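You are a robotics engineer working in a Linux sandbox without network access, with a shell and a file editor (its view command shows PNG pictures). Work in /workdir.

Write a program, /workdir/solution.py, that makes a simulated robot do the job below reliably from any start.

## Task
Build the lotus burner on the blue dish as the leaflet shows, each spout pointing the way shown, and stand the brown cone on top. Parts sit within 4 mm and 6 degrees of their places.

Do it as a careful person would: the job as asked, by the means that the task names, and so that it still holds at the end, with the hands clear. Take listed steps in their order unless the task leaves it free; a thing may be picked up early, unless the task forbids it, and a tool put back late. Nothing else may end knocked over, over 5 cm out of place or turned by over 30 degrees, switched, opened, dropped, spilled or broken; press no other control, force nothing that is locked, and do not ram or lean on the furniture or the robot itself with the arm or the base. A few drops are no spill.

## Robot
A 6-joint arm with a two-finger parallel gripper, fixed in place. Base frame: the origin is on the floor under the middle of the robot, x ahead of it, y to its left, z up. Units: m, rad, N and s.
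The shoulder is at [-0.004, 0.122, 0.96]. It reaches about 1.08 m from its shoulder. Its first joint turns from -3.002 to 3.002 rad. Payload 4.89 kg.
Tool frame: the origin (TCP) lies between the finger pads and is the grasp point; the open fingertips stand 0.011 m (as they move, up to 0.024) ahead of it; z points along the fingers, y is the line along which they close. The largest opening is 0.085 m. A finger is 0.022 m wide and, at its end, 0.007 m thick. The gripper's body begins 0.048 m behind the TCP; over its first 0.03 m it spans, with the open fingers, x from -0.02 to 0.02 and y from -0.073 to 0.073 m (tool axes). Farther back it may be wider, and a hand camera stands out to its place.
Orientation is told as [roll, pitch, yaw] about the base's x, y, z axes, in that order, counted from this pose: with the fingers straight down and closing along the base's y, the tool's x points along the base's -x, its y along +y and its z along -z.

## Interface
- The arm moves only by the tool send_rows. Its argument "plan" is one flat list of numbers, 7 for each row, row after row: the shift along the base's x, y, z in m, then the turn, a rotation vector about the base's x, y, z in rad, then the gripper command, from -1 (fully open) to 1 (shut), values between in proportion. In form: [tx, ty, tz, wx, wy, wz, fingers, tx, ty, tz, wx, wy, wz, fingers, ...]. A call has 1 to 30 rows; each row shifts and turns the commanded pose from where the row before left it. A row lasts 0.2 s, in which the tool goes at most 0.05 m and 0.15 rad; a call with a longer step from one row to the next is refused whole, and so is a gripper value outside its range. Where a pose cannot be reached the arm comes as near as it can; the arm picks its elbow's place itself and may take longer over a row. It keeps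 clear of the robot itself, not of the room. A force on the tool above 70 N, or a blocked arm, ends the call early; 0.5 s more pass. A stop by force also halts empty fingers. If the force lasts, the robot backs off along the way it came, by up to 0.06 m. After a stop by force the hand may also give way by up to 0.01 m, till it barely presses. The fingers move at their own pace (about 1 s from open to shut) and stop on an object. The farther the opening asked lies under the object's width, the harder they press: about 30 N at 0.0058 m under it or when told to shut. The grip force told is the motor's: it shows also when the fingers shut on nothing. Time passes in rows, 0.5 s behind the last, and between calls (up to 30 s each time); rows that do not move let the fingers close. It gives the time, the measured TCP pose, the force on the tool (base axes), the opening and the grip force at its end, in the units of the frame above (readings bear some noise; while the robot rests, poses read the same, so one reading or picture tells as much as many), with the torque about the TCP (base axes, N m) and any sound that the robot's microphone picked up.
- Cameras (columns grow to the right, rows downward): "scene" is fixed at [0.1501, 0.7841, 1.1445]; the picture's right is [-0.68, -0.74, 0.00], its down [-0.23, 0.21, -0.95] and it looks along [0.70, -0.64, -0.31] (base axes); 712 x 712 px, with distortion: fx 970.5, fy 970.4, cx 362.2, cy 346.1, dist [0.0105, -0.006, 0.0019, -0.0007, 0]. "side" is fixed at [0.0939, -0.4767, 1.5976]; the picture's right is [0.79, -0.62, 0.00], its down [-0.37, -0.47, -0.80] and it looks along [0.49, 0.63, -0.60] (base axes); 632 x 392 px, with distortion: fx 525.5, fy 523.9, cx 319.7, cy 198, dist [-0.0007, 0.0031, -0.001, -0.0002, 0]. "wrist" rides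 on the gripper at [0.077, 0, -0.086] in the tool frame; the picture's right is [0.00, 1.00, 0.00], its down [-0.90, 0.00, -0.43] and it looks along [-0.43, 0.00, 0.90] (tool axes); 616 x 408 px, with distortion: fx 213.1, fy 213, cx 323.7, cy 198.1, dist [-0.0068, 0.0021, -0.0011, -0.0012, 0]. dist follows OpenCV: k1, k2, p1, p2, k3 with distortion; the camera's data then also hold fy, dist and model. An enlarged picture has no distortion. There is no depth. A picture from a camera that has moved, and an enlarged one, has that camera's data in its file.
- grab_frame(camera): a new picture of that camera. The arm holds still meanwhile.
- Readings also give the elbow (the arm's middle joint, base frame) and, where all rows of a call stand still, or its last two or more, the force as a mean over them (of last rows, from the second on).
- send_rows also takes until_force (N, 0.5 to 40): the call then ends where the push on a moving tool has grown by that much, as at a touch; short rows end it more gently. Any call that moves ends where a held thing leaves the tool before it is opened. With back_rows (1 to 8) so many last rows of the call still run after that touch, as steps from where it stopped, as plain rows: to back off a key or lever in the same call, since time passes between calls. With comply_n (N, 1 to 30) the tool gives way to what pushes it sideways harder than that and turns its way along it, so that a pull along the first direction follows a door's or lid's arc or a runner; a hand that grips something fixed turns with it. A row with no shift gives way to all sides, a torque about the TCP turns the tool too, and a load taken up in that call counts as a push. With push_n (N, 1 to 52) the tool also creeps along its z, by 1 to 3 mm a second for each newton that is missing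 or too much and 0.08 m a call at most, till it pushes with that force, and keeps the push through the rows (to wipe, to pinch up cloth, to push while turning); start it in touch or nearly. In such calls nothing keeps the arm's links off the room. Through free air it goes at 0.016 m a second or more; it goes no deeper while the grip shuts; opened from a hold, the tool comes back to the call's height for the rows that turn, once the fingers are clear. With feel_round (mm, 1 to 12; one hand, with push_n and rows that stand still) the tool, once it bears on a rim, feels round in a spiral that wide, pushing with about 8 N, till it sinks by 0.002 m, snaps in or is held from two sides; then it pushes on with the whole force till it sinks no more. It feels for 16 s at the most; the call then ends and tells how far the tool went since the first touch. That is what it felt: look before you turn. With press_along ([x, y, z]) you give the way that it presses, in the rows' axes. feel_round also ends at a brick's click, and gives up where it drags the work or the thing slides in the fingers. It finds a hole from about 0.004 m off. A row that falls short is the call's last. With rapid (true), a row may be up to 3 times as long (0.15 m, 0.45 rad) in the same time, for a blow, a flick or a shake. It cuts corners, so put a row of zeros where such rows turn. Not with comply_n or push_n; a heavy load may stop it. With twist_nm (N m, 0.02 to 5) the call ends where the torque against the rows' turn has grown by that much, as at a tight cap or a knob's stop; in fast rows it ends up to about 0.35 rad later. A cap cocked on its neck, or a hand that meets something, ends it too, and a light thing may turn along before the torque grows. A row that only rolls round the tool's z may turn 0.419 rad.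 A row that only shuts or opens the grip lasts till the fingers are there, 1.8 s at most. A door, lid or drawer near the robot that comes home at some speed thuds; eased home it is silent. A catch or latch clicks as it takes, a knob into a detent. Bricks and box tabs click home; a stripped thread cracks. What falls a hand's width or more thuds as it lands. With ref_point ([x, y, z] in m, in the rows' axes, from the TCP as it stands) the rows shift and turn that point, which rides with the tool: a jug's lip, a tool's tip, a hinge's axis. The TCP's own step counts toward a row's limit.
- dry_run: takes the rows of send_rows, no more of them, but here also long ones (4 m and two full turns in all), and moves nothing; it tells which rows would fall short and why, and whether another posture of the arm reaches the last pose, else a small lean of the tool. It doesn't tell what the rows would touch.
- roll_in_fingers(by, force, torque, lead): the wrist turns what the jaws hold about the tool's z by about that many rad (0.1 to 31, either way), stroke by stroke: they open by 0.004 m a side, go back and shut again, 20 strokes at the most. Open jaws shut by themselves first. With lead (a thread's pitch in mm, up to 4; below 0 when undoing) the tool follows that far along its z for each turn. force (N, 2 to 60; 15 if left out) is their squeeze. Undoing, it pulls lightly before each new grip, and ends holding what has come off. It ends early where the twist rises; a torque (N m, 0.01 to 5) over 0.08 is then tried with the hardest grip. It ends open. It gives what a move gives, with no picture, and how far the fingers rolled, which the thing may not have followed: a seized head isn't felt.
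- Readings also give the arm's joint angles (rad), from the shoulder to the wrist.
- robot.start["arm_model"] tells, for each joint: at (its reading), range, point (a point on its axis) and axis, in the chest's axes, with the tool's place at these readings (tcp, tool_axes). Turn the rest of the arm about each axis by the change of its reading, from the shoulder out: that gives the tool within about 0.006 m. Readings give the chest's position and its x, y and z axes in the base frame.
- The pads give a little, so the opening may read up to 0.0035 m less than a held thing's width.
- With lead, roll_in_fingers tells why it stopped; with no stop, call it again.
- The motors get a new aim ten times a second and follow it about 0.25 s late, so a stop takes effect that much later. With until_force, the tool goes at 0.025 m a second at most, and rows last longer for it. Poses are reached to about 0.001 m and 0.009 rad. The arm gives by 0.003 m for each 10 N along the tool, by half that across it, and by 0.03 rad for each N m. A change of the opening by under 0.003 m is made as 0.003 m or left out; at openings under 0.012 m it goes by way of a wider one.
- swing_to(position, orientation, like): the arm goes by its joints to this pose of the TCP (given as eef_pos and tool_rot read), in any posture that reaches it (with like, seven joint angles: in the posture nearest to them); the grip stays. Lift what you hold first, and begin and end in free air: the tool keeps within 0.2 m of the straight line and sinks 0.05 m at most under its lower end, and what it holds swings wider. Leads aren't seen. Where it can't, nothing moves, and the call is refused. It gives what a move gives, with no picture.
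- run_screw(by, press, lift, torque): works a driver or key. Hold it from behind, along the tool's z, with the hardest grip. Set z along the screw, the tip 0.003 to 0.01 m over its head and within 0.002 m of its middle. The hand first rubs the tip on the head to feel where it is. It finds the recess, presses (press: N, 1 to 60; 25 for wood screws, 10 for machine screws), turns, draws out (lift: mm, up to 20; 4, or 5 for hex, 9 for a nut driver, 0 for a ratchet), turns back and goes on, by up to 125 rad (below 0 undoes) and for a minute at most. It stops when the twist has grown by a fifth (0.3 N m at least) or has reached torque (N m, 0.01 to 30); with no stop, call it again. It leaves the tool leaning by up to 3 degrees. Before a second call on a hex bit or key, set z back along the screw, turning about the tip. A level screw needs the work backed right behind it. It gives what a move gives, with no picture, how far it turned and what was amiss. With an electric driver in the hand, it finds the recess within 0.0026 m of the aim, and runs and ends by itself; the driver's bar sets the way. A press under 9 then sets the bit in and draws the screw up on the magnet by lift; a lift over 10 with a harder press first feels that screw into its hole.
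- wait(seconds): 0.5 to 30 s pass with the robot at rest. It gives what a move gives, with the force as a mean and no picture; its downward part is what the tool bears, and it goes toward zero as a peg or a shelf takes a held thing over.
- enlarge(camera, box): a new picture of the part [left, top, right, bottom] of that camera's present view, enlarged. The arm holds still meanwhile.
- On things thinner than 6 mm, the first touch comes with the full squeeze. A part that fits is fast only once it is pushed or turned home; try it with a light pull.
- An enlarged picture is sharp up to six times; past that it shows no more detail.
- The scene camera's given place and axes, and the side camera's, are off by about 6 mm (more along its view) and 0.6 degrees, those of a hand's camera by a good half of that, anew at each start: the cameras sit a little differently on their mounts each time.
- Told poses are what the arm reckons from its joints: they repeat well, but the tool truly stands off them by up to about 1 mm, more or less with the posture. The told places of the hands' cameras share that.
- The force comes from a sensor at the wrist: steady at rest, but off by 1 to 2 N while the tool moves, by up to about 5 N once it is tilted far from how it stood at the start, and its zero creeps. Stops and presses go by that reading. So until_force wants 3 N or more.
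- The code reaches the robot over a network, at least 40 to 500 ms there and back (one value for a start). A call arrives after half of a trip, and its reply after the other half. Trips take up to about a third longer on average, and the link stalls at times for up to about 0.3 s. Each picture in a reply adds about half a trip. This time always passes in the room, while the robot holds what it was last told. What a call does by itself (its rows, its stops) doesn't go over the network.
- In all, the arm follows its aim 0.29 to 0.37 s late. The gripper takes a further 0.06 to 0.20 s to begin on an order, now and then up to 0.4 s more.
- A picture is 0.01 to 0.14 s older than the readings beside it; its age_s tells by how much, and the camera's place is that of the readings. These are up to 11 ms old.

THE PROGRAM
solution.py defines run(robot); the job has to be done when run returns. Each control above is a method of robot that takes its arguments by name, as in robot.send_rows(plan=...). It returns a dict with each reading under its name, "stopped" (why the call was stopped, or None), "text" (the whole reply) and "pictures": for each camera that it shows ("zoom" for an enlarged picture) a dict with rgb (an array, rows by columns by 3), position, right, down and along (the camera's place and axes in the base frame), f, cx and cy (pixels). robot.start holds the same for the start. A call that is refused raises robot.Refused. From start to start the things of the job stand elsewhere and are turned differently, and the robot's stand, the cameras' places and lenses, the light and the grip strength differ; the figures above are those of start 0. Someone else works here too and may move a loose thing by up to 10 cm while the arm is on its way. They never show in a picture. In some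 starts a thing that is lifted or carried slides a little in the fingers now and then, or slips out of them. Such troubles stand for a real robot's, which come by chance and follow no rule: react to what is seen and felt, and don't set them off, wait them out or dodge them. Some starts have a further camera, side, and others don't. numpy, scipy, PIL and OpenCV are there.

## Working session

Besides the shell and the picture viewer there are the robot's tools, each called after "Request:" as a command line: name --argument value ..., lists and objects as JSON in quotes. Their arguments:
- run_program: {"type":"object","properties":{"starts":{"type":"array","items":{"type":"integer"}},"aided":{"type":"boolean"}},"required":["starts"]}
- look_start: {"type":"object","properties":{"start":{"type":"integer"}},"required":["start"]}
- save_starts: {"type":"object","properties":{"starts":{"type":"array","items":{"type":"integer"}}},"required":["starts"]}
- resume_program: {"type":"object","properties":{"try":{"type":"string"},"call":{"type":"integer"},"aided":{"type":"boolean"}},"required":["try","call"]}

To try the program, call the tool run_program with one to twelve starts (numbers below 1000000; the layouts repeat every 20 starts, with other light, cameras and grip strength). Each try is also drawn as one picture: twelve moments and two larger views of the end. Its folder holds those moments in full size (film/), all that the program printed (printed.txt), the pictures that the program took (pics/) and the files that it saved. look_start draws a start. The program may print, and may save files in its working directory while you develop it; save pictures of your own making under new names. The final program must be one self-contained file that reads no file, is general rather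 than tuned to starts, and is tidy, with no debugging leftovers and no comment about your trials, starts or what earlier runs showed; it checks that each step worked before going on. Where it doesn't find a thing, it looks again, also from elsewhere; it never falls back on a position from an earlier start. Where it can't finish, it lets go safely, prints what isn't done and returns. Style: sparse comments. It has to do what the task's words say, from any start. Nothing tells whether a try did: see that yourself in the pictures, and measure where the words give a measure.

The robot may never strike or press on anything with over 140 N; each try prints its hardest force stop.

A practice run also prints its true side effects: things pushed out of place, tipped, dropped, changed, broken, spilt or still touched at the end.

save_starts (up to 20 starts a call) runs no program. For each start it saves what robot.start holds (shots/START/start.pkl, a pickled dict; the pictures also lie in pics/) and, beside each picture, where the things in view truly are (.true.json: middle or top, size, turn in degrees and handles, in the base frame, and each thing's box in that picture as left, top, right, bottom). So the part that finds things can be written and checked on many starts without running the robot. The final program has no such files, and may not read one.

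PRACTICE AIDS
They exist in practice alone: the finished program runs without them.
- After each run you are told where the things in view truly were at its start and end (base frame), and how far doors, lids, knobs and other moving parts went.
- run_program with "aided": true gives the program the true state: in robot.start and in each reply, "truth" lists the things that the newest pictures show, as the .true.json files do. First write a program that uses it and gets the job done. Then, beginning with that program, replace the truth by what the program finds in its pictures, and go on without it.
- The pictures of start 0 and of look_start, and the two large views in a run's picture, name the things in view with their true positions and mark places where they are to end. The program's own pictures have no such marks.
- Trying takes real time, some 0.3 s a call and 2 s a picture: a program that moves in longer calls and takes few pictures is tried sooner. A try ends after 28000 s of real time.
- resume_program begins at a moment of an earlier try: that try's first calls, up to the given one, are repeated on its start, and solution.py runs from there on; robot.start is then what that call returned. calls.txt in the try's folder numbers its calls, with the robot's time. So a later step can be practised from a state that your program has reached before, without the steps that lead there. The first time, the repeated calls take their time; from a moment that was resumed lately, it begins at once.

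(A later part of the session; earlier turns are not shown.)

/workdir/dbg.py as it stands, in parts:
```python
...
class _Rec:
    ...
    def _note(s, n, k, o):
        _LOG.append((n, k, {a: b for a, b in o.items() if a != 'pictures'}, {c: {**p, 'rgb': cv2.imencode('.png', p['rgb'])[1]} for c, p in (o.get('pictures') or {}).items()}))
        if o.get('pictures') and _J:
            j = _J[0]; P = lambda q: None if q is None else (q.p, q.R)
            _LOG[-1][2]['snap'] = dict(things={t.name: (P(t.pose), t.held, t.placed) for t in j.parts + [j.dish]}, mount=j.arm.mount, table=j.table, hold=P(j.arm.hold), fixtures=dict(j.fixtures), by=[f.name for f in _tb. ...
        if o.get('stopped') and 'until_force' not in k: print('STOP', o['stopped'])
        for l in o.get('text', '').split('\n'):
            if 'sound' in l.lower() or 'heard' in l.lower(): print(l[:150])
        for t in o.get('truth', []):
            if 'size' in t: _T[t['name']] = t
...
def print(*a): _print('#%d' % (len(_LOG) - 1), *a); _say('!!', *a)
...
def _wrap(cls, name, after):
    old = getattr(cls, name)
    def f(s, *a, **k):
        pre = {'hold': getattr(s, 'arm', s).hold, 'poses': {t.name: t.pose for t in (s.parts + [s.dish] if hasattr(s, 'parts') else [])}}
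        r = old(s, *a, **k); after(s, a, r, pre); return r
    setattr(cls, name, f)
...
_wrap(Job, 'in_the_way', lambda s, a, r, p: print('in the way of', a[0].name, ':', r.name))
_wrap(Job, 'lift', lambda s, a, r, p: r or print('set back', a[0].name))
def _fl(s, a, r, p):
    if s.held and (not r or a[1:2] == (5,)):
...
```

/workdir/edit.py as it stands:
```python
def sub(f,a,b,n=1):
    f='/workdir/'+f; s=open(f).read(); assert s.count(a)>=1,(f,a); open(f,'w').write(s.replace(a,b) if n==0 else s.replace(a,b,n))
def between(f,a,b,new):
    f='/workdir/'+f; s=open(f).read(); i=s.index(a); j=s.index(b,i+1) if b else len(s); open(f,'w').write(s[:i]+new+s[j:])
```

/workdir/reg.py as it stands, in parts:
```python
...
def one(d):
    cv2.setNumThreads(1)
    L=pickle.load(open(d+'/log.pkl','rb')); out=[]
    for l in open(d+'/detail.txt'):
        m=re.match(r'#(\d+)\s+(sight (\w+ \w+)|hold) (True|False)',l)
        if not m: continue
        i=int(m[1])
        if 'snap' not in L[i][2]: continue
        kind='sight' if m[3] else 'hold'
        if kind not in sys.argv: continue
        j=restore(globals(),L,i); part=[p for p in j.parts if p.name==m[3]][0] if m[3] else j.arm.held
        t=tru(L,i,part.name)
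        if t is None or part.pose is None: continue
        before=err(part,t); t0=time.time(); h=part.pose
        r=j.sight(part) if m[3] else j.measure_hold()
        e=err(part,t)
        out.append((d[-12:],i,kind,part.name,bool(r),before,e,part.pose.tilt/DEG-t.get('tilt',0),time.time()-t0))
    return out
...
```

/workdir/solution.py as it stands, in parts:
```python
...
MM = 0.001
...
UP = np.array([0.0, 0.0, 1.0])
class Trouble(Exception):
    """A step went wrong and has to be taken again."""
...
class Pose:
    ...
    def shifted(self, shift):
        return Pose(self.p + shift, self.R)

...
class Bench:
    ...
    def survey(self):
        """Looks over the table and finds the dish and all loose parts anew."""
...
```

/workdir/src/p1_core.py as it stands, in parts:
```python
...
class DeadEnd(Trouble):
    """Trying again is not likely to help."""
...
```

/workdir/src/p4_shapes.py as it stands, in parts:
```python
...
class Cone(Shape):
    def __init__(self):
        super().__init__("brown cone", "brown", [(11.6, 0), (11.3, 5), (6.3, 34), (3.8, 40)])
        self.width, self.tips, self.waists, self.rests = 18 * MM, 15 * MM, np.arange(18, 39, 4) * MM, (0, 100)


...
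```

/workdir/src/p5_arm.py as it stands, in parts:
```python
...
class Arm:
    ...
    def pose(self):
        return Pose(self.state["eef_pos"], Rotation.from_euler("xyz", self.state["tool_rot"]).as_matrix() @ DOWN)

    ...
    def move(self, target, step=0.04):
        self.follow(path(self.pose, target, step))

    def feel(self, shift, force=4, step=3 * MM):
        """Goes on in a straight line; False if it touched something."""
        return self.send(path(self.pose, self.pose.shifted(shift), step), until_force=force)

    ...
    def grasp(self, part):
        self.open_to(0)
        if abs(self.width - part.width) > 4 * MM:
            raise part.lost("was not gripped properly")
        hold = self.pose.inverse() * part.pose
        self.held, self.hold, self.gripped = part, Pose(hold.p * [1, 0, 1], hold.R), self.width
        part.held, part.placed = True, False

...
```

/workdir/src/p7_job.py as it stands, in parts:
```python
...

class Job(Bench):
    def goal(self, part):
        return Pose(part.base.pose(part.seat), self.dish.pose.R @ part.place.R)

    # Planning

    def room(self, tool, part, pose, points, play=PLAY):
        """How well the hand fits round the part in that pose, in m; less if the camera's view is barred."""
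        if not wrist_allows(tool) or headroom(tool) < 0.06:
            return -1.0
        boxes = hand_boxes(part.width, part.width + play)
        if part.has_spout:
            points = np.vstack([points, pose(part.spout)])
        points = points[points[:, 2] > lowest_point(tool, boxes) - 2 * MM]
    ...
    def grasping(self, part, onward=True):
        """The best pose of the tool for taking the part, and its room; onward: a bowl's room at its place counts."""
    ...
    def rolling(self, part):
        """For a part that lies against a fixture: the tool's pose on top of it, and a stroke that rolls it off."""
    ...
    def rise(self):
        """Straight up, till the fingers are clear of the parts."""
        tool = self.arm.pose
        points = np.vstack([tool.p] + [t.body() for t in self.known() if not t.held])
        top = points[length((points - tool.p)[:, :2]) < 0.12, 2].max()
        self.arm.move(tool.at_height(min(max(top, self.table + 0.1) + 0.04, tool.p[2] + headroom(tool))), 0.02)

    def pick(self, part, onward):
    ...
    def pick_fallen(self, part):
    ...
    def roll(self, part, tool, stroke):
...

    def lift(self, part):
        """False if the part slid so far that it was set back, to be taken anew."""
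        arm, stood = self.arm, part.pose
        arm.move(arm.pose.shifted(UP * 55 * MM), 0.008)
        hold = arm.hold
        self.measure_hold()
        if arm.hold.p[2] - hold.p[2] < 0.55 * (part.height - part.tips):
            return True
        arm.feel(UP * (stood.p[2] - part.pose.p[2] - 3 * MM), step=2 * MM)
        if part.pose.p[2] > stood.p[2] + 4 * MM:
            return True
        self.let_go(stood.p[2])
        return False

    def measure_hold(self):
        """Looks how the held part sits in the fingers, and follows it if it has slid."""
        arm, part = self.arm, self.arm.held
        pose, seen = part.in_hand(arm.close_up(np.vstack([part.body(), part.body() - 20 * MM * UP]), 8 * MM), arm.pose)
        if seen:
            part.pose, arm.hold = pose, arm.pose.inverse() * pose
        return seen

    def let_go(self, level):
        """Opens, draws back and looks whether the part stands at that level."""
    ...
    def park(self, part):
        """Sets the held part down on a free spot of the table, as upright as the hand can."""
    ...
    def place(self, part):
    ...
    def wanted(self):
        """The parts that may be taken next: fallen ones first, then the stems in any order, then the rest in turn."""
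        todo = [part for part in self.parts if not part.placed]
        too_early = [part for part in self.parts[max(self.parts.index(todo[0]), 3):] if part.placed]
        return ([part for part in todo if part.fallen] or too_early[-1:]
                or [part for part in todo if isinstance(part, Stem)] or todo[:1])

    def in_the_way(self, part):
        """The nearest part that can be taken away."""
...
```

View /workdir/tmp/v.png

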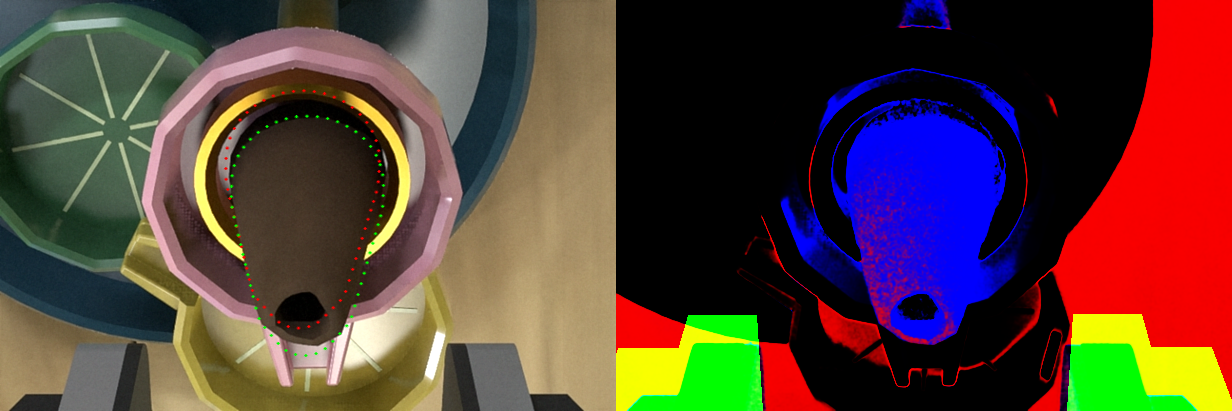

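```bash
cd /workdir && sed -i 's/        t=tru(L,i,part.name)/        if "cone" in sys.argv and "cone" not in part.name: continue\n        t=tru(L,i,part.name)/' reg.py && cp src/p4_shapes.py tmp/p4.bak && for prof in "(6.3, 34), (3.8, 40)" "(6.3, 34), (3.8, 41)" "(6.3, 34), (3.8, 42)" "(5.9, 34), (3.8, 41.5)" "(5.9, 34), (4.5, 41)"; do sed "s/(6.3, 34), (3.8, 40)/$prof/" tmp/p4.bak > src/p4_shapes.py; echo "$prof"; python3 reg.py 013 010 008 sight hold cone | cut -c1-150; done; cp tmp/p4.bak src/p4_shapes.py
```

```text
(6.3, 34), (3.8, 40)
013_start126 422 hold brown cone True before [-1.5 -1.6  0.7] 0 after [-1.5 -1.9  0.1] 0.0 dtilt -3.0
010_start123 284 hold brown cone True before [-0.2 -1.4  1.4] 0 after [-0.5 -1.9  2. ] 0.0 dtilt 0.4
010_start128 273 hold brown cone True before [0.4 0.8 3.2] 0 after [0.5 0.8 2.7] 0.0 dtilt -0.9
010_start128 280 sight brown cone True before [-0.2  1.2  1. ] 0 after [-0.4 -3.   1. ] 0.0 dtilt 0.0
sight cone 70 pos med/95 [1.2 2.4] yaw [0. 0.] tilt [0. 0.] t 0.11
hold cone 71 pos med/95 [1.36 2.43] yaw [0. 0.] tilt [0.58 1.7 ] t 0.06
(6.3, 34), (3.8, 41)
010_start128 280 sight brown cone True before [-0.2  1.2  1. ] 0 after [-0.4 -3.   1. ] 0.0 dtilt 0.0
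008_start119 270 hold brown cone True before [0.4 6.1 2.7] 0 after [0.  2.6 2.9] 0.0 dtilt 1.8
sight cone 70 pos med/95 [1.2  2.28] yaw [0. 0.] tilt [0. 0.] t 0.11
hold cone 71 pos med/95 [1.26 2.4 ] yaw [0. 0.] tilt [0.5  1.69] t 0.07
(6.3, 34), (3.8, 42)
013_start121 283 hold brown cone True before [-0.3 -1.4 -0.3] 0 after [-0.6 -2.6 -2.2] 0.0 dtilt -0.3
013_start126 422 hold brown cone True before [-1.5 -1.6  0.7] 0 after [-2.2 -3.3 -3.3] 0.0 dtilt -2.3
010_start122 235 hold brown cone True before [ 1.5 -0.7  1.3] 0 after [ 1.5 -2.1 -1.4] 0.0 dtilt -0.4
010_start124 256 hold brown cone True before [ 0.7 -1.4 -0.2] 0 after [0.2 0.5 1.2] 0.0 dtilt 3.2
010_start125 258 hold brown cone True before [0.8 0.1 0.6] 0 after [0.3 1.1 0.9] 0.0 dtilt 2.6
010_start125 263 hold brown cone True before [0.7 0.7 0.8] 0 after [-0.1  2.9  2.5] 0.0 dtilt 4.1
010_start127 265 hold brown cone True before [ 0.8 -0.5  0.9] 0 after [-0.5  1.8  3.1] 0.0 dtilt 2.6
010_start128 273 hold brown cone True before [0.4 0.8 3.2] 0 after [0.8 2.2 3. ] 0.0 dtilt 3.0
010_start128 280 sight brown cone True before [-0.2  1.2  1. ] 0 after [-0.5 -3.2  1. ] 0.0 dtilt 0.0
008_start114 295 hold brown cone True before [-0.9 -0.1  0.7] 0 after [0.2 1.2 1.8] 0.0 dtilt 2.7
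008_start116 262 hold brown cone True before [-0.1 -1.6  0.5] 0 after [-0.3 -2.1 -1.8] 0.0 dtilt 0.1
008_start117 237 hold brown cone True before [-0.1 -0.5  0.3] 0 after [-0.5  0.6  1.3] 0.0 dtilt 3.4
008_start117 249 hold brown cone True before [-0.6 -0.6  1.1] 0 after [-0.8 -3.  -3.4] 0.0 dtilt 0.2
008_start118 257 hold brown cone True before [-0.5  0.4 -0.9] 0 after [-0.4 -0.5  0.7] 0.0 dtilt 3.9
008_start119 266 hold brown cone True before [0.8 0.  1.4] 0 after [1.  2.5 3.2] 0.0 dtilt 3.1
008_start120 301 hold brown cone True before [0.4 0.1 0.6] 0 after [-0.3 -0.9  1.2] 0.0 dtilt 2.6
008_start120 308 hold brown cone True before [ 0.3 -0.6  3.4] 0 after [ 1.8  0.3 -3.6] 0.0 dtilt 0.3
sight cone 70 pos med/95 [1.12 2.19] yaw [0. 0.] tilt [0. 0.] t 0.1
hold cone 71 pos med/95 [1.56 3.95] yaw [0. 0.] tilt [0.64 3.15] t 0.06
(5.9, 34), (3.8, 41.5)
013_start122 240 hold brown cone True before [ 1.1 -0.4  1.1] 0 after [1.  0.2 3.2] 0.0 dtilt 0.7
013_start129 253 hold brown cone True before [-0.3 -1.4  0.7] 0 after [-1.3  1.2  2.7] 0.0 dtilt 3.1
010_start123 279 hold brown cone True before [-0.1 -0.8  1. ] 0 after [-0.5 -1.6  3.3] 0.0 dtilt 0.5
010_start123 281 hold brown cone True before [-0.1 -0.7  0.5] 0 after [ 0.1 -1.8  2.4] 0.0 dtilt 0.1
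010_start128 268 hold brown cone True before [0.3 0.1 1.8] 0 after [0.4 0.6 2.8] 0.0 dtilt 0.5
010_start128 273 hold brown cone True before [0.4 0.8 3.2] 0 after [0.5 1.3 2.9] 0.0 dtilt 0.5
010_start128 280 sight brown cone True before [-0.2  1.2  1. ] 0 after [-0.5 -3.2  1. ] 0.0 dtilt 0.0
008_start114 295 hold brown cone True before [-0.9 -0.1  0.7] 0 after [0.6 1.7 2.9] 0.0 dtilt 2.8
008_start117 237 hold brown cone True before [-0.1 -0.5  0.3] 0 after [-0.4  2.   3.5] 0.0 dtilt 4.1
008_start118 257 hold brown cone True before [-0.5  0.4 -0.9] 0 after [ 0.6  1.7 -2.4] 0.0 dtilt 0.6
008_start119 270 hold brown cone True before [0.4 6.1 2.7] 0 after [0.2 3.  3.3] 0.0 dtilt 2.2
008_start120 301 hold brown cone True before [0.4 0.1 0.6] 0 after [-1.4 -1.8  4. ] 0.0 dtilt 2.1
sight cone 70 pos med/95 [1.18 2.34] yaw [0. 0.] tilt [0. 0.] t 0.11
hold cone 71 pos med/95 [1.55 3.57] yaw [0. 0.] tilt [0.51 2.15] t 0.06
(5.9, 34), (4.5, 41)
013_start122 240 hold brown cone True before [ 1.1 -0.4  1.1] 0 after [1.  0.3 3.1] 0.0 dtilt 0.3
013_start126 419 hold brown cone True before [-1.1 -1.5 -0.3] 0 after [-1.5 -2.7 -3.2] 0.0 dtilt -1.6
013_start126 422 hold brown cone True before [-1.5 -1.6  0.7] 0 after [-2.2 -3.3 -3.4] 0.0 dtilt -2.3
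013_start129 244 hold brown cone True before [-0.5 -0.9  0.4] 0 after [-1.3  2.   3.9] 0.0 dtilt 3.8
013_start129 253 hold brown cone True before [-0.3 -1.4  0.7] 0 after [-1.2  0.9  2.4] 0.0 dtilt 2.9
010_start122 235 hold brown cone True before [ 1.5 -0.7  1.3] 0 after [0.7 1.6 3.8] 0.0 dtilt 3.3
010_start123 279 hold brown cone True before [-0.1 -0.8  1. ] 0 after [-0.6 -3.8  4.9] 0.0 dtilt 4.2
010_start124 254 hold brown cone True before [ 0.2 -0.5 -0. ] 0 after [0.3 2.1 2.7] 0.0 dtilt 3.9
010_start124 259 hold brown cone True before [ 0.8 -1.8 -0.1] 0 after [ 1.  -2.2 -1.8] 0.0 dtilt -1.0
010_start125 258 hold brown cone True before [0.8 0.1 0.6] 0 after [0.  1.4 1.5] 0.0 dtilt 3.0
010_start127 265 hold brown cone True before [ 0.8 -0.5  0.9] 0 after [-0.5  2.1  3.5] 0.0 dtilt 2.9
010_start128 264 hold brown cone True before [-0.1 -0.2  0.7] 0 after [0.6 2.8 4.1] 0.0 dtilt 3.5
010_start128 273 hold brown cone True before [0.4 0.8 3.2] 0 after [1.  2.3 3.6] 0.0 dtilt 2.4
010_start128 280 sight brown cone True before [-0.2  1.2  1. ] 0 after [-0.6 -3.2  1. ] 0.0 dtilt 0.0
008_start114 295 hold brown cone True before [-0.9 -0.1  0.7] 0 after [0.8 2.1 3.4] 0.0 dtilt 3.5
008_start116 262 hold brown cone True before [-0.1 -1.6  0.5] 0 after [-0.4 -2.3 -2.2] 0.0 dtilt -0.0
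008_start118 257 hold brown cone True before [-0.5  0.4 -0.9] 0 after [-0.2 -0.5  0.5] 0.0 dtilt 3.4
008_start118 272 hold brown cone True before [ 0.5 -0.3  1.3] 0 after [-0.2 -1.2  2.8] 0.0 dtilt -0.7
008_start118 279 hold brown cone True before [-0.  -1.2  1.3] 0 after [-0.8 -3.2  3.8] 0.0 dtilt 3.9
008_start119 266 hold brown cone True before [0.8 0.  1.4] 0 after [1.3 2.4 3.2] 0.0 dtilt 3.2
008_start120 301 hold brown cone True before [0.4 0.1 0.6] 0 after [-0.2 -1.3  1.3] 0.0 dtilt 2.6
sight cone 70 pos med/95 [1.12 2.1 ] yaw [0. 0.] tilt [0. 0.] t 0.11
hold cone 71 pos med/95 [1.61 4.83] yaw [0. 0.] tilt [0.82 3.67] t 0.06
```

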